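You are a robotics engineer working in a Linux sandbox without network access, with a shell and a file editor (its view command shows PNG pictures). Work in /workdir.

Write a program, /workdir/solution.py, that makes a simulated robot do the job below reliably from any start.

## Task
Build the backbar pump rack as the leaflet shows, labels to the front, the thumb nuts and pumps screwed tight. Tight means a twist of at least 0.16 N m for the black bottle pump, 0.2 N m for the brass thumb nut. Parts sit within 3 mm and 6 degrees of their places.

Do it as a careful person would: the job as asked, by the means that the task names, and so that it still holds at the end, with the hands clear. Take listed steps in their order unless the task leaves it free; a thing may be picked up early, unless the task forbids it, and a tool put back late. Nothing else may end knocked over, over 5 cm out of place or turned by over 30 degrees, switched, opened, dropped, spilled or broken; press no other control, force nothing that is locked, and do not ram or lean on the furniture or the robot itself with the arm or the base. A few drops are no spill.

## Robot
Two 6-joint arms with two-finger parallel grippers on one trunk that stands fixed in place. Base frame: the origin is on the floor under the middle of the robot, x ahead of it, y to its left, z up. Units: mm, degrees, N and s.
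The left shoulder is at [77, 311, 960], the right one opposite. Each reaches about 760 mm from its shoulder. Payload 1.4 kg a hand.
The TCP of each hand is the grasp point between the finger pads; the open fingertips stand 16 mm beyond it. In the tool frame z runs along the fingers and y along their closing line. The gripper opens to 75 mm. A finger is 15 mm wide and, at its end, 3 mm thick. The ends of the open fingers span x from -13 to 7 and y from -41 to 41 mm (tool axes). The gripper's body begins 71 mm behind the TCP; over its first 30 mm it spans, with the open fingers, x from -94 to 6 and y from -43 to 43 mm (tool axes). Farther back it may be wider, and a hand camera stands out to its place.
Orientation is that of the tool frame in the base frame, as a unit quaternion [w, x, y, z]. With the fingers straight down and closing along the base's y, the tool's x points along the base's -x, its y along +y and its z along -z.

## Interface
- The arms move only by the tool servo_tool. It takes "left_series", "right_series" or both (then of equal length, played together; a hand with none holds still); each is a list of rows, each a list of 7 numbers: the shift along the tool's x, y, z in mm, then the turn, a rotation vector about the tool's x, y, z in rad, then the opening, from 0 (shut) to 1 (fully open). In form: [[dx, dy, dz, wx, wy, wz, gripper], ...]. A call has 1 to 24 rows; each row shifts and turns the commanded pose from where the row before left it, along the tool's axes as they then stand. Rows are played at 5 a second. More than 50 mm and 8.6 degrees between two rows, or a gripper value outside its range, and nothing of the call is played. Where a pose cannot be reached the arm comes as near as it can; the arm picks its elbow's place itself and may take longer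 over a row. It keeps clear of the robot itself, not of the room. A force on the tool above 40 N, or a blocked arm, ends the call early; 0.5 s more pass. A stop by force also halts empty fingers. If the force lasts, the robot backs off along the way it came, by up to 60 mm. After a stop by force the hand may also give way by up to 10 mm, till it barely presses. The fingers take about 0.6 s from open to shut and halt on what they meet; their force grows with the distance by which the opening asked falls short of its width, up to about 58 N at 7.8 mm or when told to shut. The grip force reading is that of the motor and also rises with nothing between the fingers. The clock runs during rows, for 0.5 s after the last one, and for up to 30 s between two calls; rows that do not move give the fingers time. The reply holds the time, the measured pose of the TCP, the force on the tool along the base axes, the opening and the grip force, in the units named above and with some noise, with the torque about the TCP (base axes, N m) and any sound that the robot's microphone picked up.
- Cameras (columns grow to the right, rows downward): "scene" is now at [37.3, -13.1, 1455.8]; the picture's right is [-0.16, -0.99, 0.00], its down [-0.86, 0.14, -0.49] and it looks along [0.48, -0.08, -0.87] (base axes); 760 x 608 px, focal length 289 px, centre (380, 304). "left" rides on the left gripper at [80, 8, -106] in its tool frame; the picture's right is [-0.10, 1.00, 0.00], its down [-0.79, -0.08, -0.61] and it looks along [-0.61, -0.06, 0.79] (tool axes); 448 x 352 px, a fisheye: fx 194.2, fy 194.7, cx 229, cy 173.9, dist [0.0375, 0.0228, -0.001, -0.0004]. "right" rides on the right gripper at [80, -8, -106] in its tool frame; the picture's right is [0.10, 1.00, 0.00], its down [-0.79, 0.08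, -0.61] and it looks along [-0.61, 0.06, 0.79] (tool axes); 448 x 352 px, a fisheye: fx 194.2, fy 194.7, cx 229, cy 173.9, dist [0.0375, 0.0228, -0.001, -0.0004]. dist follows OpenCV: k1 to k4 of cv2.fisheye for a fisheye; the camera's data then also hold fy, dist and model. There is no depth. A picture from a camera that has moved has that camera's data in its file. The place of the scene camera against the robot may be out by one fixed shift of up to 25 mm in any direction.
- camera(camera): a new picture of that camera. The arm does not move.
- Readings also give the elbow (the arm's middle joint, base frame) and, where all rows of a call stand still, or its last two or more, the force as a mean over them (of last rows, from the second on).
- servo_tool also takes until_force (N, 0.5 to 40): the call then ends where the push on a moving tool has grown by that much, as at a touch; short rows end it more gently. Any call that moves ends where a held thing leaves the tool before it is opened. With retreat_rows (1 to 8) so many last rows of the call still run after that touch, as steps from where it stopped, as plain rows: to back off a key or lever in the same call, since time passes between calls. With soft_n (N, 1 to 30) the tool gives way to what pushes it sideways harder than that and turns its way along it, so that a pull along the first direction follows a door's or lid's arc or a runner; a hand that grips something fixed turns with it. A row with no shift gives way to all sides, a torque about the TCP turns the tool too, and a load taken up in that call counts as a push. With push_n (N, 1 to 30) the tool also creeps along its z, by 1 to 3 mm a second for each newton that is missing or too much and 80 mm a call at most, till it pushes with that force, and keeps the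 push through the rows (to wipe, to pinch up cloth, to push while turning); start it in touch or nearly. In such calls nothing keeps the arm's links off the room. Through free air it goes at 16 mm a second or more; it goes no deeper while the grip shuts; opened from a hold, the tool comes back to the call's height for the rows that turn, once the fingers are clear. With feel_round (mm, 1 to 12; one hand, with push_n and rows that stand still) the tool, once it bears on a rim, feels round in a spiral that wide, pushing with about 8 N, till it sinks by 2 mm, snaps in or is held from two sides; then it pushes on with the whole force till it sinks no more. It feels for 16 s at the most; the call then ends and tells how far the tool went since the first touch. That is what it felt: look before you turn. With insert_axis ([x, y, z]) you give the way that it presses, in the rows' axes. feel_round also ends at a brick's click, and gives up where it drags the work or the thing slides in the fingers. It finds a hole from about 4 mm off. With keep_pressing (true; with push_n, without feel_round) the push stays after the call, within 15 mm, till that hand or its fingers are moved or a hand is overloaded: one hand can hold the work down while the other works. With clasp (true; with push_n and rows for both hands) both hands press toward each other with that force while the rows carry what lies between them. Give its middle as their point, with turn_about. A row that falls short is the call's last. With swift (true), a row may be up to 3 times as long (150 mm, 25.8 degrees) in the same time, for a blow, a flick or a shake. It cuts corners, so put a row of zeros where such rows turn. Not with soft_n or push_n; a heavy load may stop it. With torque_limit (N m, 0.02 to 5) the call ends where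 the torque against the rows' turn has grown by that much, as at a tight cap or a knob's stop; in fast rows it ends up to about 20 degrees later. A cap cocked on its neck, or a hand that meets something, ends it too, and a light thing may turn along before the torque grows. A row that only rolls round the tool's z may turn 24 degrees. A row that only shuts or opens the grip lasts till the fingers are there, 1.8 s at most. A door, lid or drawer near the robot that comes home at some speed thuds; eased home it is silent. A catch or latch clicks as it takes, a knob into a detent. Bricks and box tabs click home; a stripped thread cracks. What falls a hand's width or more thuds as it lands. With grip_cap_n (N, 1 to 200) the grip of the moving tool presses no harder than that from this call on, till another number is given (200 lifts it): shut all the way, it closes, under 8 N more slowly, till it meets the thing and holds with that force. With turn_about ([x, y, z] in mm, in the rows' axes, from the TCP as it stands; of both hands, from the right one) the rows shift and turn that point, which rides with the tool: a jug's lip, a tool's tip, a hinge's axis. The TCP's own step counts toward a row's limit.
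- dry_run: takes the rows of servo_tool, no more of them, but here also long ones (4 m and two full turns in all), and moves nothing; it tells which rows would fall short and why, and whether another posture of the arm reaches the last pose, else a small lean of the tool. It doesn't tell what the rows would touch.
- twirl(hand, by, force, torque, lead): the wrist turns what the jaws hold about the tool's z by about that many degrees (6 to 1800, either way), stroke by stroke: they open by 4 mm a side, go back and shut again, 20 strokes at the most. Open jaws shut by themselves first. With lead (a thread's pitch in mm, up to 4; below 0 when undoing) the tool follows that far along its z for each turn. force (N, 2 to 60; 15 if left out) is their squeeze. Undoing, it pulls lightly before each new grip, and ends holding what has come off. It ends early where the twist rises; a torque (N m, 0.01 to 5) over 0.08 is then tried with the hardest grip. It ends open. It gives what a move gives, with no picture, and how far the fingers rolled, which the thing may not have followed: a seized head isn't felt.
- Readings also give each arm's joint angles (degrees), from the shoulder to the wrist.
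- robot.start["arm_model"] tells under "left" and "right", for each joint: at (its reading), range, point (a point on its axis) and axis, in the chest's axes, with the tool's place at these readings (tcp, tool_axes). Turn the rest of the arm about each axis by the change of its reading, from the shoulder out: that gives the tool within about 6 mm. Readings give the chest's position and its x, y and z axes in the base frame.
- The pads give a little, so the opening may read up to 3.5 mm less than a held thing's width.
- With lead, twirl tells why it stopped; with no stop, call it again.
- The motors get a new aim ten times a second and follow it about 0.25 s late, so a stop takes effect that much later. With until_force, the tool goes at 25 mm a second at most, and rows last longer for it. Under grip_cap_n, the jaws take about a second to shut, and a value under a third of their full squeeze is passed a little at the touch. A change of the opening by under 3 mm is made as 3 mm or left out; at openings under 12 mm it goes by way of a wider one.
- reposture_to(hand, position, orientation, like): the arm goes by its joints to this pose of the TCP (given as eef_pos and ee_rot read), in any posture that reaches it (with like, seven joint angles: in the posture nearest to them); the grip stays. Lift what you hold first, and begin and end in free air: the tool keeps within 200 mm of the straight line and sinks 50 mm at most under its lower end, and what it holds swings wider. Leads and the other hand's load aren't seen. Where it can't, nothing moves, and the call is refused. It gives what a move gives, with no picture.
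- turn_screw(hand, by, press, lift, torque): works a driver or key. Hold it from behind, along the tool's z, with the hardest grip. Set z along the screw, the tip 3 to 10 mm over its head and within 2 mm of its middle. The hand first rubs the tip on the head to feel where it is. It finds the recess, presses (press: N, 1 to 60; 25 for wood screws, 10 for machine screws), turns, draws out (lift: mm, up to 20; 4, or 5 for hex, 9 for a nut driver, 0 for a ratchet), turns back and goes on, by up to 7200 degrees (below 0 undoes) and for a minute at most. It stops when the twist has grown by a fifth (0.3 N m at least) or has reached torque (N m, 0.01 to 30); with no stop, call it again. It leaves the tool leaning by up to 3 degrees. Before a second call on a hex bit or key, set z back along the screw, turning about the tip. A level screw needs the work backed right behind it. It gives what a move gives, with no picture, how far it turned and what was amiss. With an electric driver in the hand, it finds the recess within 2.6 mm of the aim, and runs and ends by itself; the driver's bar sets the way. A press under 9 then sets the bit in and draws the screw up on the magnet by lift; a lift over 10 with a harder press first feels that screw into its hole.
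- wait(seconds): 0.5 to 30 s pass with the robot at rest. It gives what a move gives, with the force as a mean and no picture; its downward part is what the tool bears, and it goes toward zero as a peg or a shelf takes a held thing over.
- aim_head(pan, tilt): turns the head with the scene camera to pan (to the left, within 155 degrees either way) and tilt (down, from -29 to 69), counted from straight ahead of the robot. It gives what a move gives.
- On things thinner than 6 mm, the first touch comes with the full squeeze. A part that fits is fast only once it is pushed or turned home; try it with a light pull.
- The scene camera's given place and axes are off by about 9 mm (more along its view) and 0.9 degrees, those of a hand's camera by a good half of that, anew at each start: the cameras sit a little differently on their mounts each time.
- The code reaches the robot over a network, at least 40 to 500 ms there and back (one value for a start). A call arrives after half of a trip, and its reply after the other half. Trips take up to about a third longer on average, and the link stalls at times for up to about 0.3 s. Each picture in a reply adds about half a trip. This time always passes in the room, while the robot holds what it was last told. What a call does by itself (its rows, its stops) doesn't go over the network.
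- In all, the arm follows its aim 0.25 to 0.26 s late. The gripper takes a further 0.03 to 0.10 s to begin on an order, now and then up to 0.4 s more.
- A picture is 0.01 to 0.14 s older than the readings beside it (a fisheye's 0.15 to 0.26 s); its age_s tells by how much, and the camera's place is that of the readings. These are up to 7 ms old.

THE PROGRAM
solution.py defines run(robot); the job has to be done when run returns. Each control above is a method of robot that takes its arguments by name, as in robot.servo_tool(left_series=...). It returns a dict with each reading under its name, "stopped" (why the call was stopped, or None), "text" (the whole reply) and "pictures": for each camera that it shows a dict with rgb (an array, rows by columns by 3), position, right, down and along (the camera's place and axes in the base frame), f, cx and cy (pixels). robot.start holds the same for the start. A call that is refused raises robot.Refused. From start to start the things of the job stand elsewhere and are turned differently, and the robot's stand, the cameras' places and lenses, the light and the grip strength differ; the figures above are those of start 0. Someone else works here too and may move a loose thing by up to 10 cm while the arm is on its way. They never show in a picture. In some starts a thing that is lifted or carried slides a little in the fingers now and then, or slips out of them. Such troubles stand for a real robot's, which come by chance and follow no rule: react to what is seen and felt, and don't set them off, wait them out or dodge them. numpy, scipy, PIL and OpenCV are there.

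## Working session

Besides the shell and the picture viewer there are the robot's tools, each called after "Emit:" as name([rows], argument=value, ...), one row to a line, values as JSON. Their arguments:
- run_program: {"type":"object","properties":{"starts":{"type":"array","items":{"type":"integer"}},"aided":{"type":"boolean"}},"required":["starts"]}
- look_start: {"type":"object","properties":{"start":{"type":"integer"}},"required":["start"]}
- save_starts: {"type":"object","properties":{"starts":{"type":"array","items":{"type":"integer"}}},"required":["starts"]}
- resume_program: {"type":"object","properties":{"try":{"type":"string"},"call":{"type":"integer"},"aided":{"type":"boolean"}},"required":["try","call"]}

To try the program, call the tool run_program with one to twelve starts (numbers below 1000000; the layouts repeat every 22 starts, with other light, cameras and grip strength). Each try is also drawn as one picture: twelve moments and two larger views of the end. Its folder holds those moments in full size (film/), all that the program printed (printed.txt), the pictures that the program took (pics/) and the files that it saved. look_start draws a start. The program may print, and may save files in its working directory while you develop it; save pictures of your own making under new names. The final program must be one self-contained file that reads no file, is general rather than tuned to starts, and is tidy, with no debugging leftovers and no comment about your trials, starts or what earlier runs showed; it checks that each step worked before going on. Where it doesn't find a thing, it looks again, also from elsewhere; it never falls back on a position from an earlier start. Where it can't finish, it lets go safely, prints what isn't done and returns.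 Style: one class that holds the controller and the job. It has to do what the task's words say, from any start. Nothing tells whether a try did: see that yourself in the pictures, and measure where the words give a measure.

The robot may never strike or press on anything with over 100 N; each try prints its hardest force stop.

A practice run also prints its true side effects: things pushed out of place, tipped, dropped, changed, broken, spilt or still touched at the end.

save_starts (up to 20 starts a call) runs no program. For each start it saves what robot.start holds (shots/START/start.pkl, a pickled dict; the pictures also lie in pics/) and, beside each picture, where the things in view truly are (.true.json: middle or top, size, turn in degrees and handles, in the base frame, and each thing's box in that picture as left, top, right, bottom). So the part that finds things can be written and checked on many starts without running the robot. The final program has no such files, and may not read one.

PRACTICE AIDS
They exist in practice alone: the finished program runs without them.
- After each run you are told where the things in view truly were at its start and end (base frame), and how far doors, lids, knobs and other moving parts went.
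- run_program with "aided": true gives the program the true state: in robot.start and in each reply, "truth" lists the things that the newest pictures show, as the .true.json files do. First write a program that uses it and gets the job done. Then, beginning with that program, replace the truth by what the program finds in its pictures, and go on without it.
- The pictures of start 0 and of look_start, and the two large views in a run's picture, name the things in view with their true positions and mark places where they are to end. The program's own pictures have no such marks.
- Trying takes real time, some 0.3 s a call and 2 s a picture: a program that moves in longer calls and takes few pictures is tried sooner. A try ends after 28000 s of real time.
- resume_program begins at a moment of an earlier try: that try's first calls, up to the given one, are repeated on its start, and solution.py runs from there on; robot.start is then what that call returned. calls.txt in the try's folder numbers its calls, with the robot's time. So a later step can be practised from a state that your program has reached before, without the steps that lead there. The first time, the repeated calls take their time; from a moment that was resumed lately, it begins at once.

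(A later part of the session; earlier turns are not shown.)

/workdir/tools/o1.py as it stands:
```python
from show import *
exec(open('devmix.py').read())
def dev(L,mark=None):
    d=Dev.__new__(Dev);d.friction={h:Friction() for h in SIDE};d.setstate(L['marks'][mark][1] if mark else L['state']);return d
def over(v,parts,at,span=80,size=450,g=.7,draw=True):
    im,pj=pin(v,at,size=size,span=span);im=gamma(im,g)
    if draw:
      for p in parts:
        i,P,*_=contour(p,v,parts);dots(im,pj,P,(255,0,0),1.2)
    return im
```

Emit:
run_program(starts=[22,23,25,27,29,32,34,37,39,40,41,35], aided=true)

```text
start 22: the program ran to its end; ended at 2112 s after 1059 calls; force stops 0; side effects: none; picture: runs/036_start22/film.png
truly, at the start (base frame, mm): purple backbar bottle middle [518.0, 163.0, 801.0], turned 148.0 degrees; purple name tag middle [405.0, 32.0, 763.0], turned -95.0 degrees; orange backbar bottle middle [572.0, 326.0, 801.0], turned -89.0 degrees; orange name tag middle [399.0, -40.0, 763.0], turned -95.0 degrees; green backbar bottle middle [749.0, 290.0, 801.0], turned 25.0 degrees; green name tag middle [411.0, 104.0, 763.0], turned -95.0 degrees; white keeper plate middle [549.0, -238.0, 756.0], turned -1.0 degrees; black drip pan middle [632.0, -324.0, 748.0], turned 3.0 degrees; steel drip grate middle [608.0, -409.0, 752.0], turned -10.0 degrees; black bottle pump middle [479.0, 248.0, 816.0], turned -90.0 degrees; black bottle pump middle [554.0, 248.0, 816.0], turned -90.0 degrees; black bottle pump middle [629.0, 248.0, 816.0], turned -90.0 degrees; brass thumb nut middle [400.0, -163.0, 746.0], turned -78.0 degrees; brass thumb nut middle [444.0, -368.0, 746.0], turned -118.0 degrees; small yellow t-shirt middle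 [538.0, 558.0, 770.0], its own corners (two of the hem, then the upper outer ends) [[522.0, 593.0, 748.0], [520.0, 566.0, 741.0], [452.0, 501.0, 741.0], [638.0, 587.0, 741.0]], the middle of its top edge [563.0, 516.0, 741.0], 21% lying open; wooden plate rest middle [549.0, -238.0, 747.0], turned -91.0 degrees
truly, at the end (base frame, mm): purple backbar bottle middle [614.0, 37.0, 809.0], turned 92.0 degrees; purple name tag middle [506.0, 37.0, 766.0], turned -90.0 degrees; orange backbar bottle middle [614.0, -35.0, 809.0], turned -89.0 degrees; orange name tag middle [506.0, -36.0, 766.0], turned -90.0 degrees; green backbar bottle middle [614.0, -106.0, 809.0], turned -89.0 degrees; green name tag middle [507.0, -107.0, 766.0], turned -89.0 degrees; white keeper plate middle [615.0, -34.0, 850.0], turned 91.0 degrees; black drip pan middle [549.0, -35.0, 756.0], turned 90.0 degrees; steel drip grate middle [551.0, -36.0, 764.0], turned 90.0 degrees; black bottle pump middle [608.0, -107.0, 831.0], turned -88.0 degrees; black bottle pump middle [608.0, -35.0, 831.0], turned -85.0 degrees; black bottle pump middle [608.0, 37.0, 831.0], turned -92.0 degrees; brass thumb nut middle [613.0, 88.0, 859.0], turned 19.0 degrees; brass thumb nut middle [615.0, -158.0, 859.0], turned -141.0 degrees; small yellow t-shirt middle [538.0, 558.0, 770.0], its own corners (two of the hem, then the upper outer ends) [[522.0, 593.0, 748.0], [520.0, 566.0, 741.0], [452.0, 501.0, 741.0], [638.0, 587.0, 741.0]], the middle of its top edge [563.0, 516.0, 741.0], 21% lying open
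built 14 in 2112

start 23: the program ran to its end; ended at 1984 s after 1053 calls; force stops 0; side effects: none; picture: runs/036_start23/film.png
truly, at the start (base frame, mm): purple backbar bottle middle [544.0, 145.0, 801.0], turned -5.0 degrees; purple name tag middle [352.0, 23.0, 763.0], turned -97.0 degrees; orange backbar bottle middle [641.0, 284.0, 801.0], turned -100.0 degrees; orange name tag middle [343.0, -48.0, 763.0], turned -97.0 degrees; green backbar bottle middle [446.0, 326.0, 801.0], turned -152.0 degrees; green name tag middle [360.0, 95.0, 763.0], turned -97.0 degrees; white keeper plate middle [421.0, -215.0, 756.0], turned -2.0 degrees; black drip pan middle [566.0, -313.0, 748.0], turned 2.0 degrees; steel drip grate middle [507.0, -420.0, 752.0], turned -7.0 degrees; black bottle pump middle [379.0, 248.0, 816.0], turned -90.0 degrees; black bottle pump middle [454.0, 248.0, 816.0], turned -90.0 degrees; black bottle pump middle [529.0, 248.0, 816.0], turned -90.0 degrees; brass thumb nut middle [301.0, -325.0, 746.0], turned -99.0 degrees; brass thumb nut middle [356.0, -314.0, 746.0], turned -72.0 degrees; wooden plate rest middle [421.0, -215.0, 747.0], turned -92.0 degrees; small yellow t-shirt middle [438.0, 558.0, 770.0], its own corners (two of the hem, then the upper outer ends) [[422.0, 593.0, 748.0], [420.0, 566.0, 741.0], [352.0, 501.0, 741.0], [538.0, 587.0, 741.0]], the middle of its top edge [463.0, 516.0, 741.0], 21% lying open
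truly, at the end (base frame, mm): purple backbar bottle middle [515.0, 37.0, 809.0], turned -89.0 degrees; purple name tag middle [407.0, 37.0, 766.0], turned -90.0 degrees; orange backbar bottle middle [515.0, -35.0, 809.0], turned -88.0 degrees; orange name tag middle [407.0, -35.0, 766.0], turned -89.0 degrees; green backbar bottle middle [516.0, -107.0, 809.0], turned 92.0 degrees; green name tag middle [408.0, -106.0, 766.0], turned -90.0 degrees; white keeper plate middle [516.0, -35.0, 850.0], turned 90.0 degrees; black drip pan middle [451.0, -34.0, 756.0], turned 90.0 degrees; steel drip grate middle [452.0, -32.0, 764.0], turned -90.0 degrees; black bottle pump middle [509.0, -33.0, 831.0], turned -102.0 degrees; black bottle pump middle [509.0, 38.0, 831.0], turned -92.0 degrees; black bottle pump middle [510.0, -106.0, 830.0], turned -93.0 degrees; brass thumb nut middle [516.0, -158.0, 859.0], turned -126.0 degrees; brass thumb nut middle [515.0, 88.0, 859.0], turned -69.0 degrees; small yellow t-shirt middle [438.0, 558.0, 770.0], its own corners (two of the hem, then the upper outer ends) [[422.0, 593.0, 748.0], [420.0, 566.0, 741.0], [352.0, 501.0, 741.0], [538.0, 587.0, 741.0]], the middle of its top edge [463.0, 516.0, 741.0], 21% lying open; folded yellow t-shirt middle [405.0, 820.0, 771.0], turned -179.0 degrees
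built 14 in 1984

start 25: the program crashed; ended at 80 s after 43 calls; force stops 0; side effects: none; picture: runs/036_start25/film.png
truly, at the start (base frame, mm): purple backbar bottle middle [731.0, 281.0, 801.0], turned -17.0 degrees; purple name tag middle [378.0, 24.0, 763.0], turned -71.0 degrees; orange backbar bottle middle [348.0, 343.0, 801.0], turned -158.0 degrees; orange name tag middle [401.0, -44.0, 763.0], turned -71.0 degrees; green backbar bottle middle [653.0, 270.0, 801.0], turned -155.0 degrees; green name tag middle [355.0, 92.0, 763.0], turned -71.0 degrees; white keeper plate middle [502.0, -180.0, 756.0], turned -5.0 degrees; black drip pan middle [515.0, -383.0, 748.0], turned 177.0 degrees; steel drip grate middle [550.0, -306.0, 752.0], turned -2.0 degrees; black bottle pump middle [429.0, 298.0, 816.0], turned -90.0 degrees; black bottle pump middle [504.0, 298.0, 816.0], turned -90.0 degrees; black bottle pump middle [579.0, 298.0, 816.0], turned -90.0 degrees; brass thumb nut middle [349.0, -248.0, 746.0], turned 33.0 degrees; brass thumb nut middle [377.0, -360.0, 746.0], turned -100.0 degrees; wooden tag holder middle [378.0, 24.0, 748.0], turned -71.0 degrees; steel pump rack middle [524.0, 15.0, 801.0], turned -90.0 degrees
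truly, at the end (base frame, mm): purple backbar bottle middle [731.0, 281.0, 801.0], turned -17.0 degrees; purple name tag middle [378.0, 24.0, 763.0], turned -71.0 degrees; orange backbar bottle middle [348.0, 343.0, 801.0], turned -158.0 degrees; orange name tag middle [401.0, -44.0, 763.0], turned -71.0 degrees; green backbar bottle middle [653.0, 270.0, 801.0], turned -155.0 degrees; green name tag middle [355.0, 92.0, 763.0], turned -71.0 degrees; white keeper plate middle [502.0, -180.0, 756.0], turned -5.0 degrees; black drip pan middle [515.0, -383.0, 748.0], turned 177.0 degrees; steel drip grate middle [550.0, -306.0, 752.0], turned -2.0 degrees; black bottle pump middle [429.0, 298.0, 816.0], turned -90.0 degrees; black bottle pump middle [504.0, 298.0, 816.0], turned -90.0 degrees; black bottle pump middle [579.0, 298.0, 816.0], turned -90.0 degrees; brass thumb nut middle [349.0, -248.0, 746.0], turned 33.0 degrees; brass thumb nut middle [377.0, -360.0, 746.0], turned -100.0 degrees; small yellow t-shirt middle [488.0, 608.0, 770.0], its own corners (two of the hem, then the upper outer ends) [[472.0, 643.0, 748.0], [470.0, 616.0, 741.0], [402.0, 551.0, 741.0], [588.0, 637.0, 741.0]], the middle of its top edge [513.0, 566.0, 741.0], 21% lying open
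Traceback (most recent call last):
  File "solution.py", line 2009, in run
    try: job(d)
         ~~~^^^
  File "solution.py", line 2020, in job
    if not d.parts: d.survey();d.mark('surveyed')
                    ~~~~~~~~^^
  File "solution.py", line 1311, in survey
    self.find_mount(hand, tours[hand])
    ~~~~~~~~~~~~~~~^^^^^^^^^^^^^^^^^^^
  File "solution.py", line 1197, in find_mount
    raise Trouble(f"the {hand} camera doesn't see its fingers")
<run_path>.Trouble: the right camera doesn't see its fingers

start 27: the program ran to its end; ended at 2408 s after 1284 calls; force stops 0; side effects: none; picture: runs/036_start27/film.png
truly, at the start (base frame, mm): purple backbar bottle middle [591.0, 315.0, 801.0], turned 39.0 degrees; purple name tag middle [425.0, -14.0, 763.0], turned -108.0 degrees; orange backbar bottle middle [755.0, 265.0, 801.0], turned 76.0 degrees; orange name tag middle [403.0, -83.0, 763.0], turned -108.0 degrees; green backbar bottle middle [507.0, 165.0, 801.0], turned -54.0 degrees; green name tag middle [447.0, 54.0, 763.0], turned -108.0 degrees; white keeper plate middle [550.0, -222.0, 756.0], turned -3.0 degrees; black drip pan middle [598.0, -299.0, 748.0], turned -1.0 degrees; steel drip grate middle [571.0, -411.0, 752.0], turned -29.0 degrees; black bottle pump middle [479.0, 248.0, 816.0], turned -90.0 degrees; black bottle pump middle [554.0, 248.0, 816.0], turned -90.0 degrees; black bottle pump middle [629.0, 248.0, 816.0], turned -90.0 degrees; brass thumb nut middle [455.0, -287.0, 746.0], turned -85.0 degrees; brass thumb nut middle [439.0, -372.0, 746.0], turned -103.0 degrees; small yellow t-shirt middle [538.0, 558.0, 770.0], its own corners (two of the hem, then the upper outer ends) [[522.0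, 593.0, 748.0], [520.0, 566.0, 741.0], [452.0, 501.0, 741.0], [638.0, 587.0, 741.0]], the middle of its top edge [563.0, 516.0, 741.0], 21% lying open
truly, at the end (base frame, mm): purple backbar bottle middle [615.0, 37.0, 809.0], turned 91.0 degrees; purple name tag middle [507.0, 36.0, 766.0], turned -89.0 degrees; orange backbar bottle middle [615.0, -35.0, 809.0], turned 90.0 degrees; orange name tag middle [508.0, -35.0, 766.0], turned -90.0 degrees; green backbar bottle middle [616.0, -107.0, 809.0], turned -89.0 degrees; green name tag middle [508.0, -107.0, 766.0], turned -90.0 degrees; white keeper plate middle [616.0, -35.0, 850.0], turned 90.0 degrees; black drip pan middle [550.0, -35.0, 756.0], turned 91.0 degrees; steel drip grate middle [550.0, -34.0, 764.0], turned 91.0 degrees; black bottle pump middle [610.0, -107.0, 830.0], turned -94.0 degrees; black bottle pump middle [609.0, -35.0, 830.0], turned -87.0 degrees; black bottle pump middle [609.0, 36.0, 830.0], turned -88.0 degrees; brass thumb nut middle [615.0, 88.0, 859.0], turned -82.0 degrees; brass thumb nut middle [616.0, -158.0, 859.0], turned -98.0 degrees; small yellow t-shirt middle [538.0, 558.0, 770.0], its own corners (two of the hem, then the upper outer ends) [[522.0, 593.0, 748.0], [520.0, 566.0, 741.0], [452.0, 501.0, 741.0], [638.0, 587.0, 741.0]], the middle of its top edge [563.0, 516.0, 741.0], 21% lying open
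built 14 in 2408

start 29: the program ran to its end; ended at 1906 s after 966 calls; force stops 0; side effects: none; picture: runs/036_start29/film.png
truly, at the start (base frame, mm): purple backbar bottle middle [512.0, 245.0, 801.0], turned -6.0 degrees; purple name tag middle [433.0, 49.0, 763.0], turned -103.0 degrees; orange backbar bottle middle [740.0, 381.0, 801.0], turned -129.0 degrees; orange name tag middle [417.0, -21.0, 763.0], turned -103.0 degrees; green backbar bottle middle [411.0, 222.0, 801.0], turned -129.0 degrees; green name tag middle [449.0, 119.0, 763.0], turned -103.0 degrees; white keeper plate middle [531.0, -126.0, 756.0], turned -5.0 degrees; black drip pan middle [575.0, -200.0, 748.0], turned 2.0 degrees; steel drip grate middle [591.0, -307.0, 752.0], turned 20.0 degrees; black bottle pump middle [479.0, 348.0, 816.0], turned -90.0 degrees; black bottle pump middle [554.0, 348.0, 816.0], turned -90.0 degrees; black bottle pump middle [629.0, 348.0, 816.0], turned -90.0 degrees; brass thumb nut middle [436.0, -187.0, 746.0], turned -97.0 degrees; brass thumb nut middle [429.0, -301.0, 746.0], turned -80.0 degrees; small yellow t-shirt middle [538.0, 658.0, 770.0], its own corners (two of the hem, then the upper outer ends) [[522.0, 693.0, 748.0], [520.0, 666.0, 741.0], [452.0, 601.0, 741.0], [638.0, 687.0, 741.0]], the middle of its top edge [563.0, 616.0, 741.0], 21% lying open
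truly, at the end (base frame, mm): purple backbar bottle middle [616.0, 137.0, 809.0], turned -88.0 degrees; purple name tag middle [509.0, 137.0, 766.0], turned -89.0 degrees; orange backbar bottle middle [617.0, 65.0, 809.0], turned -88.0 degrees; orange name tag middle [509.0, 64.0, 766.0], turned -89.0 degrees; green backbar bottle middle [617.0, -7.0, 809.0], turned -91.0 degrees; green name tag middle [509.0, -8.0, 766.0], turned -89.0 degrees; white keeper plate middle [618.0, 64.0, 850.0], turned -90.0 degrees; black drip pan middle [553.0, 65.0, 756.0], turned 90.0 degrees; steel drip grate middle [554.0, 65.0, 764.0], turned 90.0 degrees; black bottle pump middle [611.0, -7.0, 830.0], turned -96.0 degrees; black bottle pump middle [611.0, 65.0, 830.0], turned -91.0 degrees; black bottle pump middle [610.0, 137.0, 830.0], turned -89.0 degrees; brass thumb nut middle [616.0, 188.0, 859.0], turned -64.0 degrees; brass thumb nut middle [617.0, -58.0, 859.0], turned -107.0 degrees
built 14 in 1906

start 32: the program ran to its end; ended at 2501 s after 1092 calls; force stops 0; side effects: none; picture: runs/036_start32/film.png
truly, at the start (base frame, mm): purple backbar bottle middle [748.0, 210.0, 801.0], turned 41.0 degrees; purple name tag middle [369.0, 33.0, 763.0], turned -101.0 degrees; orange backbar bottle middle [353.0, 212.0, 801.0], turned -78.0 degrees; orange name tag middle [355.0, -38.0, 763.0], turned -101.0 degrees; green backbar bottle middle [519.0, 124.0, 801.0], turned -158.0 degrees; green name tag middle [382.0, 103.0, 763.0], turned -101.0 degrees; white keeper plate middle [470.0, -276.0, 756.0], turned 7.0 degrees; black drip pan middle [425.0, -484.0, 748.0], turned 179.0 degrees; steel drip grate middle [527.0, -393.0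, 752.0], turned 177.0 degrees; black bottle pump middle [429.0, 198.0, 816.0], turned -90.0 degrees; black bottle pump middle [504.0, 198.0, 816.0], turned -90.0 degrees; black bottle pump middle [579.0, 198.0, 816.0], turned -90.0 degrees; brass thumb nut middle [349.0, -364.0, 746.0], turned -81.0 degrees; brass thumb nut middle [360.0, -422.0, 746.0], turned -78.0 degrees; small yellow t-shirt middle [488.0, 508.0, 770.0], its own corners (two of the hem, then the upper outer ends) [[472.0, 543.0, 748.0], [470.0, 516.0, 741.0], [402.0, 451.0, 741.0], [588.0, 537.0, 741.0]], the middle of its top edge [513.0, 466.0, 741.0], 21% lying open; wooden tag holder middle [369.0, 33.0, 748.0], turned -101.0 degrees
truly, at the end (base frame, mm): purple backbar bottle middle [656.0, 303.0, 764.0], turned 16.0 degrees; purple name tag middle [369.0, 33.0, 763.0], turned -101.0 degrees; orange backbar bottle middle [566.0, -85.0, 809.0], turned -92.0 degrees; orange name tag middle [355.0, -38.0, 763.0], turned -101.0 degrees; green backbar bottle middle [566.0, -158.0, 809.0], turned 89.0 degrees; green name tag middle [382.0, 103.0, 763.0], turned -101.0 degrees; white keeper plate middle [566.0, -84.0, 850.0], turned 90.0 degrees; black drip pan middle [425.0, -477.0, 748.0], turned -179.0 degrees; steel drip grate middle [527.0, -393.0, 752.0], turned 177.0 degrees; black bottle pump middle [562.0, -154.0, 830.0], turned -131.0 degrees; black bottle pump middle [567.0, -79.0, 839.0], turned 173.0 degrees; black bottle pump middle [579.0, 198.0, 816.0], turned -90.0 degrees; brass thumb nut middle [567.0, 38.0, 859.0], turned 171.0 degrees; brass thumb nut middle [566.0, -208.0, 859.0], turned -40.0 degrees; steel pump rack middle [523.0, -85.0, 801.0], turned -90.0 degrees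; leaflet middle [761.0, -79.0, 873.0], turned -88.0 degrees
capped

start 34: the program ran to its end; ended at 2104 s after 998 calls; force stops 0; side effects: none; picture: runs/036_start34/film.png
truly, at the start (base frame, mm): purple backbar bottle middle [662.0, 368.0, 801.0], turned 113.0 degrees; purple name tag middle [346.0, 48.0, 763.0], turned -89.0 degrees; orange backbar bottle middle [304.0, 422.0, 801.0], turned 61.0 degrees; orange name tag middle [347.0, -24.0, 763.0], turned -89.0 degrees; green backbar bottle middle [347.0, 213.0, 801.0], turned 163.0 degrees; green name tag middle [345.0, 120.0, 763.0], turned -89.0 degrees; white keeper plate middle [467.0, -127.0, 756.0], turned -7.0 degrees; black drip pan middle [509.0, -344.0, 748.0], turned -6.0 degrees; steel drip grate middle [507.0, -252.0, 752.0], turned -6.0 degrees; black bottle pump middle [379.0, 348.0, 816.0], turned -90.0 degrees; black bottle pump middle [454.0, 348.0, 816.0], turned -90.0 degrees; black bottle pump middle [529.0, 348.0, 816.0], turned -90.0 degrees; brass thumb nut middle [292.0, -115.0, 746.0], turned 21.0 degrees; brass thumb nut middle [344.0, -269.0, 746.0], turned -55.0 degrees; small yellow t-shirt middle [438.0, 658.0, 770.0], its own corners (two of the hem, then the upper outer ends) [[422.0, 693.0, 748.0], [420.0, 666.0, 741.0], [352.0, 601.0, 741.0], [538.0, 687.0, 741.0]], the middle of its top edge [463.0, 616.0, 741.0], 21% lying open; wooden plate rest middle [467.0, -127.0, 747.0], turned -97.0 degrees
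truly, at the end (base frame, mm): purple backbar bottle middle [516.0, 137.0, 809.0], turned 91.0 degrees; purple name tag middle [408.0, 138.0, 766.0], turned -90.0 degrees; orange backbar bottle middle [515.0, 65.0, 809.0], turned -89.0 degrees; orange name tag middle [408.0, 65.0, 766.0], turned -90.0 degrees; green backbar bottle middle [515.0, -7.0, 809.0], turned 90.0 degrees; green name tag middle [407.0, -6.0, 766.0], turned -90.0 degrees; white keeper plate middle [514.0, 65.0, 850.0], turned 90.0 degrees; black drip pan middle [450.0, 64.0, 756.0], turned 89.0 degrees; steel drip grate middle [451.0, 64.0, 764.0], turned 89.0 degrees; black bottle pump middle [509.0, 65.0, 831.0], turned -89.0 degrees; black bottle pump middle [509.0, -7.0, 830.0], turned -91.0 degrees; black bottle pump middle [510.0, 136.0, 830.0], turned -87.0 degrees; brass thumb nut middle [516.0, 188.0, 859.0], turned 148.0 degrees; brass thumb nut middle [515.0, -58.0, 859.0], turned 43.0 degrees; small yellow t-shirt middle [438.0, 658.0, 770.0], its own corners (two of the hem, then the upper outer ends) [[422.0, 693.0, 748.0], [420.0, 666.0, 741.0], [352.0, 601.0, 741.0], [538.0, 687.0, 741.0]], the middle of its top edge [463.0, 616.0, 741.0], 21% lying open
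built 14 in 2104

start 37: the program ran to its end; ended at 2143 s after 939 calls; force stops 0; side effects: none; picture: runs/036_start37/film.png
truly, at the start (base frame, mm): purple backbar bottle middle [331.0, 429.0, 801.0], turned -5.0 degrees; purple name tag middle [301.0, 26.0, 763.0], turned -85.0 degrees; orange backbar bottle middle [407.0, 430.0, 801.0], turned -135.0 degrees; orange name tag middle [308.0, -46.0, 763.0], turned -85.0 degrees; green backbar bottle middle [667.0, 410.0, 801.0], turned -57.0 degrees; green name tag middle [294.0, 98.0, 763.0], turned -85.0 degrees; white keeper plate middle [435.0, -134.0, 756.0], turned 2.0 degrees; black drip pan middle [583.0, -218.0, 748.0], turned 4.0 degrees; steel drip grate middle [454.0, -300.0, 752.0], turned 178.0 degrees; black bottle pump middle [379.0, 348.0, 816.0], turned -90.0 degrees; black bottle pump middle [454.0, 348.0, 816.0], turned -90.0 degrees; black bottle pump middle [529.0, 348.0, 816.0], turned -90.0 degrees; brass thumb nut middle [449.0, -235.0, 746.0], turned 111.0 degrees; brass thumb nut middle [361.0, -226.0, 746.0], turned -82.0 degrees; wooden tag holder middle [301.0, 26.0, 748.0], turned -85.0 degrees; wooden plate rest middle [435.0, -134.0, 747.0], turned -88.0 degrees
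truly, at the end (base frame, mm): purple backbar bottle middle [516.0, 136.0, 809.0], turned -89.0 degrees; purple name tag middle [408.0, 137.0, 766.0], turned -89.0 degrees; orange backbar bottle middle [516.0, 65.0, 809.0], turned 91.0 degrees; orange name tag middle [407.0, 65.0, 766.0], turned -90.0 degrees; green backbar bottle middle [515.0, -7.0, 809.0], turned -89.0 degrees; green name tag middle [407.0, -8.0, 766.0], turned -90.0 degrees; white keeper plate middle [515.0, 64.0, 850.0], turned 90.0 degrees; black drip pan middle [450.0, 64.0, 756.0], turned 90.0 degrees; steel drip grate middle [450.0, 64.0, 764.0], turned -91.0 degrees; black bottle pump middle [509.0, -8.0, 831.0], turned -85.0 degrees; black bottle pump middle [510.0, 65.0, 830.0], turned -90.0 degrees; black bottle pump middle [510.0, 136.0, 831.0], turned -88.0 degrees; brass thumb nut middle [516.0, 188.0, 859.0], turned -177.0 degrees; brass thumb nut middle [515.0, -58.0, 859.0], turned 17.0 degrees; small yellow t-shirt middle [438.0, 658.0, 770.0], its own corners (two of the hem, then the upper outer ends) [[422.0, 693.0, 748.0], [420.0, 666.0, 741.0], [352.0, 601.0, 741.0], [538.0, 687.0, 741.0]], the middle of its top edge [463.0, 616.0, 741.0], 21% lying open
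built 14 in 2143

start 39: the program ran to its end; ended at 2467 s after 1148 calls; force stops 0; side effects: none; picture: runs/036_start39/film.png
truly, at the start (base frame, mm): purple backbar bottle middle [583.0, 177.0, 801.0], turned -85.0 degrees; purple name tag middle [386.0, 25.0, 763.0], turned -96.0 degrees; orange backbar bottle middle [663.0, 290.0, 801.0], turned -178.0 degrees; orange name tag middle [378.0, -46.0, 763.0], turned -96.0 degrees; green backbar bottle middle [355.0, 264.0, 801.0], turned -76.0 degrees; green name tag middle [394.0, 97.0, 763.0], turned -96.0 degrees; white keeper plate middle [509.0, -238.0, 756.0], turned 1.0 degrees; black drip pan middle [530.0, -303.0, 748.0], turned 0.0 degrees; steel drip grate middle [547.0, -389.0, 752.0], turned -15.0 degrees; black bottle pump middle [429.0, 248.0, 816.0], turned -90.0 degrees; black bottle pump middle [504.0, 248.0, 816.0], turned -90.0 degrees; black bottle pump middle [579.0, 248.0, 816.0], turned -90.0 degrees; brass thumb nut middle [369.0, -180.0, 746.0], turned -119.0 degrees; brass thumb nut middle [419.0, -388.0, 746.0], turned -94.0 degrees; small yellow t-shirt middle [488.0, 558.0, 770.0], its own corners (two of the hem, then the upper outer ends) [[472.0, 593.0, 748.0], [470.0, 566.0, 741.0], [402.0, 501.0, 741.0], [588.0, 587.0, 741.0]], the middle of its top edge [513.0, 516.0, 741.0], 21% lying open; wooden tag holder middle [386.0, 25.0, 748.0], turned -96.0 degrees
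truly, at the end (base frame, mm): purple backbar bottle middle [566.0, 37.0, 809.0], turned -89.0 degrees; purple name tag middle [458.0, 37.0, 766.0], turned -90.0 degrees; orange backbar bottle middle [566.0, -35.0, 809.0], turned 91.0 degrees; orange name tag middle [458.0, -35.0, 766.0], turned -90.0 degrees; green backbar bottle middle [565.0, -106.0, 809.0], turned -90.0 degrees; green name tag middle [458.0, -107.0, 766.0], turned -89.0 degrees; white keeper plate middle [566.0, -35.0, 850.0], turned 90.0 degrees; black drip pan middle [500.0, -35.0, 756.0], turned 90.0 degrees; steel drip grate middle [501.0, -36.0, 764.0], turned 90.0 degrees; black bottle pump middle [560.0, 37.0, 831.0], turned -90.0 degrees; black bottle pump middle [559.0, -106.0, 831.0], turned -90.0 degrees; black bottle pump middle [560.0, -35.0, 831.0], turned -87.0 degrees; brass thumb nut middle [566.0, 88.0, 859.0], turned -79.0 degrees; brass thumb nut middle [566.0, -158.0, 859.0], turned -65.0 degrees; small yellow t-shirt middle [488.0, 558.0, 770.0], its own corners (two of the hem, then the upper outer ends) [[472.0, 593.0, 748.0], [470.0, 566.0, 741.0], [402.0, 501.0, 741.0], [588.0, 587.0, 741.0]], the middle of its top edge [513.0, 516.0, 741.0], 21% lying open
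built 14 in 2467

start 40: the program ran to its end; ended at 1563 s after 803 calls; force stops 0; side effects: none; picture: runs/036_start40/film.png
truly, at the start (base frame, mm): purple backbar bottle middle [676.0, -77.0, 801.0], turned -148.0 degrees; purple name tag middle [408.0, -282.0, 763.0], turned -149.0 degrees; orange backbar bottle middle [664.0, -308.0, 801.0], turned -120.0 degrees; orange name tag middle [346.0, -319.0, 763.0], turned -149.0 degrees; green backbar bottle middle [524.0, -146.0, 801.0], turned -10.0 degrees; green name tag middle [469.0, -245.0, 763.0], turned -149.0 degrees; white keeper plate middle [346.0, -510.0, 756.0], turned -44.0 degrees; black drip pan middle [271.0, -609.0, 748.0], turned -19.0 degrees; steel drip grate middle [188.0, -693.0, 752.0], turned 140.0 degrees; black bottle pump middle [620.0, -128.0, 816.0], turned -135.0 degrees; black bottle pump middle [673.0, -181.0, 816.0], turned -135.0 degrees; black bottle pump middle [726.0, -234.0, 816.0], turned -135.0 degrees; brass thumb nut middle [197.0, -498.0, 746.0], turned -149.0 degrees; brass thumb nut middle [143.0, -480.0, 746.0], turned -152.0 degrees; wooden plate rest middle [346.0, -510.0, 747.0], turned -134.0 degrees; wooden tag holder middle [408.0, -282.0, 748.0], turned -149.0 degrees
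truly, at the end (base frame, mm): purple backbar bottle middle [568.0, -374.0, 809.0], turned -134.0 degrees; purple name tag middle [492.0, -298.0, 766.0], turned -135.0 degrees; orange backbar bottle middle [517.0, -425.0, 809.0], turned -134.0 degrees; orange name tag middle [440.0, -348.0, 766.0], turned -135.0 degrees; green backbar bottle middle [466.0, -476.0, 809.0], turned -134.0 degrees; green name tag middle [389.0, -399.0, 766.0], turned -135.0 degrees; white keeper plate middle [517.0, -424.0, 850.0], turned 45.0 degrees; black drip pan middle [472.0, -378.0, 756.0], turned 45.0 degrees; steel drip grate middle [471.0, -381.0, 764.0], turned -135.0 degrees; black bottle pump middle [461.0, -472.0, 831.0], turned -130.0 degrees; black bottle pump middle [512.0, -421.0, 831.0], turned -133.0 degrees; black bottle pump middle [563.0, -370.0, 830.0], turned -135.0 degrees; brass thumb nut middle [604.0, -338.0, 859.0], turned -178.0 degrees; brass thumb nut middle [429.0, -512.0, 859.0], turned -57.0 degrees; wooden plate rest middle [346.0, -510.0, 747.0], turned -134.0 degrees; steel pump rack middle [486.0, -394.0, 801.0], turned -135.0 degrees
built 14 in 1563

start 41: the program ran to its end; ended at 2376 s after 1207 calls; force stops 0; side effects: none; picture: runs/036_start41/film.png
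truly, at the start (base frame, mm): purple backbar bottle middle [369.0, 326.0, 801.0], turned -84.0 degrees; purple name tag middle [367.0, 119.0, 763.0], turned -88.0 degrees; orange backbar bottle middle [571.0, 299.0, 801.0], turned -115.0 degrees; orange name tag middle [369.0, 47.0, 763.0], turned -88.0 degrees; green backbar bottle middle [595.0, 465.0, 801.0], turned -82.0 degrees; green name tag middle [364.0, 191.0, 763.0], turned -88.0 degrees; white keeper plate middle [511.0, -62.0, 756.0], turned -1.0 degrees; black drip pan middle [544.0, -142.0, 748.0], turned -9.0 degrees; steel drip grate middle [523.0, -239.0, 752.0], turned 7.0 degrees; black bottle pump middle [429.0, 398.0, 816.0], turned -90.0 degrees; black bottle pump middle [504.0, 398.0, 816.0], turned -90.0 degrees; black bottle pump middle [579.0, 398.0, 816.0], turned -90.0 degrees; brass thumb nut middle [384.0, -142.0, 746.0], turned 130.0 degrees; brass thumb nut middle [382.0, -211.0, 746.0], turned 167.0 degrees; wooden tag holder middle [367.0, 119.0, 748.0], turned -88.0 degrees; steel pump rack middle [524.0, 115.0, 801.0], turned -90.0 degrees
truly, at the end (base frame, mm): purple backbar bottle middle [498.0, 293.0, 768.0], turned 90.0 degrees; purple name tag middle [459.0, 186.0, 766.0], turned -90.0 degrees; orange backbar bottle middle [567.0, 115.0, 809.0], turned -88.0 degrees; orange name tag middle [459.0, 115.0, 766.0], turned -89.0 degrees; green backbar bottle middle [568.0, 43.0, 809.0], turned -88.0 degrees; green name tag middle [460.0, 42.0, 766.0], turned -90.0 degrees; white keeper plate middle [567.0, 114.0, 850.0], turned -90.0 degrees; black drip pan middle [503.0, 115.0, 756.0], turned 91.0 degrees; steel drip grate middle [504.0, 118.0, 764.0], turned 91.0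 degrees; black bottle pump middle [562.0, 43.0, 830.0], turned -90.0 degrees; black bottle pump middle [504.0, 398.0, 816.0], turned -90.0 degrees; black bottle pump middle [561.0, 115.0, 830.0], turned -88.0 degrees; brass thumb nut middle [566.0, 238.0, 859.0], turned -137.0 degrees; brass thumb nut middle [568.0, -8.0, 859.0], turned -69.0 degrees; small yellow t-shirt middle [488.0, 708.0, 770.0], its own corners (two of the hem, then the upper outer ends) [[472.0, 743.0, 748.0], [470.0, 716.0, 741.0], [402.0, 651.0, 741.0], [588.0, 737.0, 741.0]], the middle of its top edge [513.0, 666.0, 741.0], 21% lying open
built 12 in 2376

start 35: the program ran to its end; ended at 2500 s after 1416 calls; force stops 0; side effects: none; picture: runs/036_start35/film.png
truly, at the start (base frame, mm): purple backbar bottle middle [581.0, 200.0, 801.0], turned -176.0 degrees; purple name tag middle [378.0, 48.0, 763.0], turned -81.0 degrees; orange backbar bottle middle [753.0, 249.0, 801.0], turned -90.0 degrees; orange name tag middle [389.0, -23.0, 763.0], turned -81.0 degrees; green backbar bottle middle [356.0, 267.0, 801.0], turned 14.0 degrees; green name tag middle [366.0, 119.0, 763.0], turned -81.0 degrees; white keeper plate middle [511.0, -185.0, 756.0], turned 2.0 degrees; black drip pan middle [549.0, -311.0, 748.0], turned -170.0 degrees; steel drip grate middle [559.0, -389.0, 752.0], turned -180.0 degrees; black bottle pump middle [429.0, 298.0, 816.0], turned -90.0 degrees; black bottle pump middle [504.0, 298.0, 816.0], turned -90.0 degrees; black bottle pump middle [579.0, 298.0, 816.0], turned -90.0 degrees; brass thumb nut middle [345.0, -233.0, 746.0], turned 2.0 degrees; brass thumb nut middle [399.0, -274.0, 746.0], turned -88.0 degrees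; wooden tag holder middle [378.0, 48.0, 748.0], turned -81.0 degrees; steel pump rack middle [524.0, 15.0, 801.0], turned -90.0 degrees
truly, at the end (base frame, mm): purple backbar bottle middle [567.0, 87.0, 809.0], turned 91.0 degrees; purple name tag middle [378.0, 48.0, 763.0], turned -81.0 degrees; orange backbar bottle middle [567.0, 16.0, 809.0], turned -89.0 degrees; orange name tag middle [389.0, -23.0, 763.0], turned -81.0 degrees; green backbar bottle middle [567.0, -57.0, 809.0], turned -89.0 degrees; green name tag middle [366.0, 119.0, 763.0], turned -81.0 degrees; white keeper plate middle [567.0, 16.0, 850.0], turned 90.0 degrees; black drip pan middle [501.0, 30.0, 760.0], turned -89.0 degrees; steel drip grate middle [560.0, -391.0, 752.0], turned -180.0 degrees; black bottle pump middle [561.0, 87.0, 831.0], turned -87.0 degrees; black bottle pump middle [561.0, 15.0, 831.0], turned -87.0 degrees; black bottle pump middle [562.0, -53.0, 831.0], turned -127.0 degrees; brass thumb nut middle [567.0, 138.0, 859.0], turned 29.0 degrees; brass thumb nut middle [469.0, -197.0, 749.0], turned -19.0 degrees; wooden tag holder middle [378.0, 48.0, 748.0], turned -81.0 degrees; steel pump rack middle [524.0, 15.0, 801.0], turned -90.0 degrees
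capped
```

```bash
cd /workdir; for s in 22 23 27 29 32 34 37 39 40 41 35; do echo "== $s"; grep -h "TROUBLE\|FAILED\|^DONE" runs/036_start$s/log.txt | awk '{if($1=="DONE") printf "%s:%s%s ", $2,$3,substr($4,1,1); else printf "\n   %s\n", $0}' | cut -c1-220 | grep -v '^$'; echo; done
```

```text
== 22
149:purpleb 210:orangeb 312:greenb 374:keeper[ 778:nut1 1051:nut2 1271:pump3 1519:pump1 1739:pump2 1814:pan[ 1880:grate[ 1944:purplet 2016:oranget 2103:greent 

== 23
140:purpleb 193:orangeb 242:greenb 299:keeper[ 538:nut2 770:nut1 941:pump1 1279:pump3 1547:pump2 1605:pan[ 
   842 1638 TROUBLE the right arm stopped in row 5 (right hand): the held thing left the tool; the commanded pose is now the measured one
1768:grate[ 1826:purplet 1873:oranget 1976:greent 

== 27
135:purpleb 261:orangeb 341:greenb 408:keeper[ 788:nut1 1039:nut2 1277:pump1 1518:pump2 1731:pump3 1795:pan[ 1868:grate[ 2296:purplet 2350:oranget 2402:greent 

== 29
141:purpleb 199:orangeb 262:greenb 342:keeper[ 620:nut1 884:nut2 1129:pump3 1392:pump2 1599:pump1 1669:pan[ 1737:grate[ 1790:purplet 1843:oranget 1898:greent 

== 32
   59 136 TROUBLE the left arm stopped in row 7 (left hand): the held thing left the tool; the commanded pose is now the measured one
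   102 232 TROUBLE the purple bottle is not where it was
   147 332 TROUBLE the purple bottle is not where it was
   189 426 TROUBLE the purple bottle is not where it was
   231 520 TROUBLE the purple bottle is not where it was
   273 614 TROUBLE the purple bottle is not where it was
   315 704 TROUBLE the purple bottle is not where it was
   357 797 TROUBLE the purple bottle is not where it was
   FAILED the purple bottle is not where it was
948:orangeb 1029:greenb 1093:keeper[ 1472:nut2 
   650 1472 TROUBLE no grip takes the nut 1 to its place
   721 1666 TROUBLE the fingers missed the nut 1
2131:nut1 2379:pump3 

== 34
150:purpleb 209:orangeb 257:greenb 350:keeper[ 599:nut1 
   480 957 TROUBLE the nut 2 doesn't go in
1170:nut2 1374:pump2 1590:pump3 1786:pump1 1848:pan[ 1908:grate[ 1975:purplet 2033:oranget 2096:greent 

== 37
165:purpleb 225:orangeb 280:greenb 352:keeper[ 622:nut2 901:nut1 1108:pump3 1306:pump2 1496:pump1 1566:pan[ 1628:grate[ 
   707 1654 TROUBLE the purple tag is not where it was
   755 1760 TROUBLE the purple tag is not where it was
   803 1868 TROUBLE the purple tag is not where it was
2012:purplet 2070:oranget 2134:greent 

== 39
161:purpleb 214:orangeb 273:greenb 341:keeper[ 
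   344 657 TROUBLE the nut 1 doesn't go in
893:nut1 1236:nut2 1526:pump1 1787:pump2 1990:pump3 2053:pan[ 
   945 2059 TROUBLE the grate is not where it was
2202:grate[ 2260:purplet 2357:oranget 2457:greent 

== 40
136:purpleb 189:orangeb 239:greenb 292:keeper[ 532:nut1 816:nut2 983:pump1 1145:pump2 1328:pump3 1379:pan[ 1432:grate[ 1472:purplet 1510:oranget 1557:greent 

== 41
   59 122 TROUBLE the left arm stopped in row 17 (left hand): the held thing left the tool; the commanded pose is now the measured one
   106 211 TROUBLE the purple bottle is not where it was
   158 307 TROUBLE the purple bottle is not where it was
   200 389 TROUBLE the purple bottle is not where it was
   242 474 TROUBLE the purple bottle is not where it was
   284 558 TROUBLE the purple bottle is not where it was
   326 638 TROUBLE the purple bottle is not where it was
   368 720 TROUBLE the purple bottle is not where it was
   FAILED the purple bottle is not where it was
845:orangeb 900:greenb 969:keeper[ 1200:nut1 
   619 1222 TROUBLE the nut 2 is not where it was
1614:nut2 1914:pump3 2096:pump2 2158:pan[ 2219:grate[ 2278:purplet 2324:oranget 2369:greent 

== 35
142:purpleb 196:orangeb 245:greenb 324:keeper[ 578:nut1 
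   325 614 TROUBLE the right arm stopped in row 11 (right hand): the held thing left the tool; the commanded pose is now the measured one
   381 710 TROUBLE the nut 2 is not where it was
   446 820 TROUBLE the nut 2 has slid in the fingers
   507 922 TROUBLE the nut 2 is not where it was
   555 1002 TROUBLE the nut 2 is not where it was
   604 1089 TROUBLE the nut 2 is not where it was
   654 1176 TROUBLE the nut 2 is not where it was
   708 1272 TROUBLE the nut 2 is not where it was
   FAILED the nut 2 is not where it was
   774 1384 TROUBLE the fingers missed the pump 3
1678:pump1 1930:pump2 2133:pump3 2199:pan[ 
   1353 2394 TROUBLE the grate has slid in the fingers
```

```bash
cd /workdir && for s in 32 41; do echo "== $s"; sed -n '/=== STEP 0/,/TROUBLE/p' runs/036_start$s/log.txt | cut -c1-200 | tail -8; done; echo == 35;  sed -n '/=== STEP 5/,/TROUBLE/p' runs/036_start35/log.txt | cut -c1-200 | tail -8; echo == 23;  sed -n '/=== STEP 10/,/TROUBLE/p' runs/036_start23/log.txt | cut -c1-200 | tail -8; cat tools/tr.py; cat tools/q2.py
```

```text
== 32
53 126   settle 1 13.0 [-0.52 -0.12  0.    0.62 -0.04 -0.11] [0. 0. 0. 0. 0. 0.]
53 126   settle 0 13.0 [ -2.3   -0.01 -13.     0.67   1.05  -0.11] [0.   1.03 0.   0.25 0.   0.  ]
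54 128   settle 1 1.71 [-0.24 -0.14 -1.71  0.61  0.03 -0.12] [0. 0. 0. 0. 0. 0.]
54 128 neared 1.23
55 129 closed 22.6 42.9
57 131 in hand purple bottle 0.69 63.24 [ 0.08 -0.18  1.25  0.15  0.39 -0.15] [0.35 0.25 0.22 0.21 0.43 0.39] 22.6
   [call 58 stopped: stopped in row 7 (left hand): the held thing left the tool; the commanded pose is now the measured one ['heard: thud', 'stopped in row 7 (left hand): the held thing left the tool;
59 136 TROUBLE the left arm stopped in row 7 (left hand): the held thing left the tool; the commanded pose is now the measured one
== 41
53 111   settle 1 13.53 [-0.26  0.31 -0.    0.19 -1.63  0.81] [0. 0. 0. 0. 0. 0.]
53 111   settle 0 13.53 [ -4.43  -0.87 -13.53  -0.55   1.04   0.8 ] [0.   2.74 0.   0.   0.17 0.36]
54 113   settle 1 0.1 [ 0.4  -0.04 -0.1   0.1  -1.73  0.58] [ 0.  0.  0.  0.  0. -0.]
54 113 neared 0.46
55 115 closed 22.2 40.5
57 116 in hand purple bottle 0.61 74.34 [-0.04  0.09  1.66  0.47  1.11  0.5 ] [0.36 0.22 0.24 0.2  0.28 0.48] 22.2
   [call 58 stopped: stopped in row 17 (left hand): the held thing left the tool; the commanded pose is now the measured one ['heard: thud', 'stopped in row 17 (left hand): the held thing left the too
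59 122 TROUBLE the left arm stopped in row 17 (left hand): the held thing left the tool; the commanded pose is now the measured one
== 35
318 604   settle 1 1.85 [-1.14  0.65 -1.85  0.71 -0.7  -1.36] [ 0.    0.28  0.    0.   -0.32  0.  ]
319 606   settle 2 1.72 [-1.07 -0.16 -1.72  0.46 -0.74 -1.47] [0.  0.3 0.  0.  0.  0. ]
320 608   settle 3 -0.16 [ 0.28 -0.02  0.16  0.54 -1.07 -1.48] [0. 0. 0. 0. 0. 0.]
320 608 neared 0.35
321 609 closed 24.4 46.7
323 610 in hand nut 2 0.45 20.88 [ 0.01  0.05  1.01  0.05  0.13 -0.  ] [0.4  0.3  0.24 0.59 1.45 1.5 ] 24.4
   [call 324 stopped: stopped in row 11 (right hand): the held thing left the tool; the commanded pose is now the measured one ['stopped in row 11 (right hand): the held thing left the tool; the comma
325 614 TROUBLE the right arm stopped in row 11 (right hand): the held thing left the tool; the commanded pose is now the measured one
== 23
835 1627   settle 0 10.59 [ -5.49   0.71 -10.59  -0.49   1.77   0.05] [ 0.    1.34  0.    0.   -0.22 -1.68]
836 1629   settle 1 1.73 [-1.31  0.34 -1.73 -0.56 -0.26 -1.14] [ 0.    0.21  0.    0.   -0.16 -0.9 ]
837 1631   settle 2 0.52 [-1.4  -0.29 -0.52 -0.7  -0.85 -2.1 ] [0. 0. 0. 0. 0. 0.]
837 1631 neared 1.49
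838 1632 closed 11.9 32.3
840 1634 in hand grate 0.63 42.05 [-0.13 -0.23  1.05 -0.19  0.03  0.06] [0.37 0.33 0.19 0.28 0.5  0.82] 11.9
   [call 841 stopped: stopped in row 5 (right hand): the held thing left the tool; the commanded pose is now the measured one ['stopped in row 5 (right hand): the held thing left the tool; the command
842 1638 TROUBLE the right arm stopped in row 5 (right hand): the held thing left the tool; the commanded pose is now the measured one
"""tr.py RUN:call[:part[:span]] ... last view at or before the call, with the state of the next mark"""
from o1 import *
ims=[];lab=[];cache={}
for a in sys.argv[1:]:
    run,call,*r=a.split(':');call=int(call)
    if run not in cache: cache={run:load('034_start'+run if run.isdigit() else run)}
    L=cache[run];m=min((k for k in L['marks'] if L['marks'][k][0]>=call),key=lambda k:L['marks'][k][0],default=None);d=dev(L,m)
    v=[v for v in L['views'] if v.call<=call][-1]
    P=list(d.parts.values());h=v.hand
    if d.held[h]: P.append(Part(d.held[h].name,d.held[h].shape,v.pose@inverse(v.mount)@d.held[h].pose))
    if r and r[0]:
        p=next(p for p in P if p.name==r[0].replace('_',' '));im,pj=pin(v,apply(p.pose,(0,0,15)),size=400,span=float(r[1]) if len(r)>1 else 90);im=gamma(im,.7)
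        for q in P: dots(im,pj,contour(q,v,P+[TABLE])[1],(255,0,0) if q is p else (0,120,255),1.2)
    else:
        im=cv2.resize(gamma(v.rgb,.8),None,fx=1.5,fy=1.5,interpolation=cv2.INTER_CUBIC)
        for p in P:
            for q in contour(p,v,P+[TABLE])[2]: cv2.circle(im,tuple(((q*1.5+.25)*16).round().astype(int).tolist()),14,(255,0,0),-1,cv2.LINE_AA,4)
        im=im[::-1,::-1].copy()
    ims.append(im);lab.append(f'{run}:{v.call}')
sheet(ims,4 if ims[0].shape[1]<500 else 2 if len(ims)<5 else 3,labels=lab)
from o1 import *
s,a,b=sys.argv[1],int(sys.argv[2]),int(sys.argv[3])
L=pickle.load(open(f'/workdir/runs/{"034_start"+s if s.isdigit() else s}/log.pkl','rb'));C={c[0]:c for c in L['calls']};D={d[0]:d for d in L['drives']}
print('zeros',L['state'][0]['zeros'])
for n in range(a,b+1):
    c=C[n]
    if c[1]=='camera': print(n,'camera');continue
    h=c[2].get('hand') or ('left' if 'left_series' in c[2] else 'right');r=c[3]
    q=np.delete(r[h+'_joint angles'],2)
    print(n,c[1][:5],len(c[2].get(h+'_series',[])),r['time_s'],'q',q,'trail',D[n][3].round(1) if n in D else '','F',r[h+'_ft_force'],'gap',r[h+'_opening'],(r['stopped'] or '')[:50])
```

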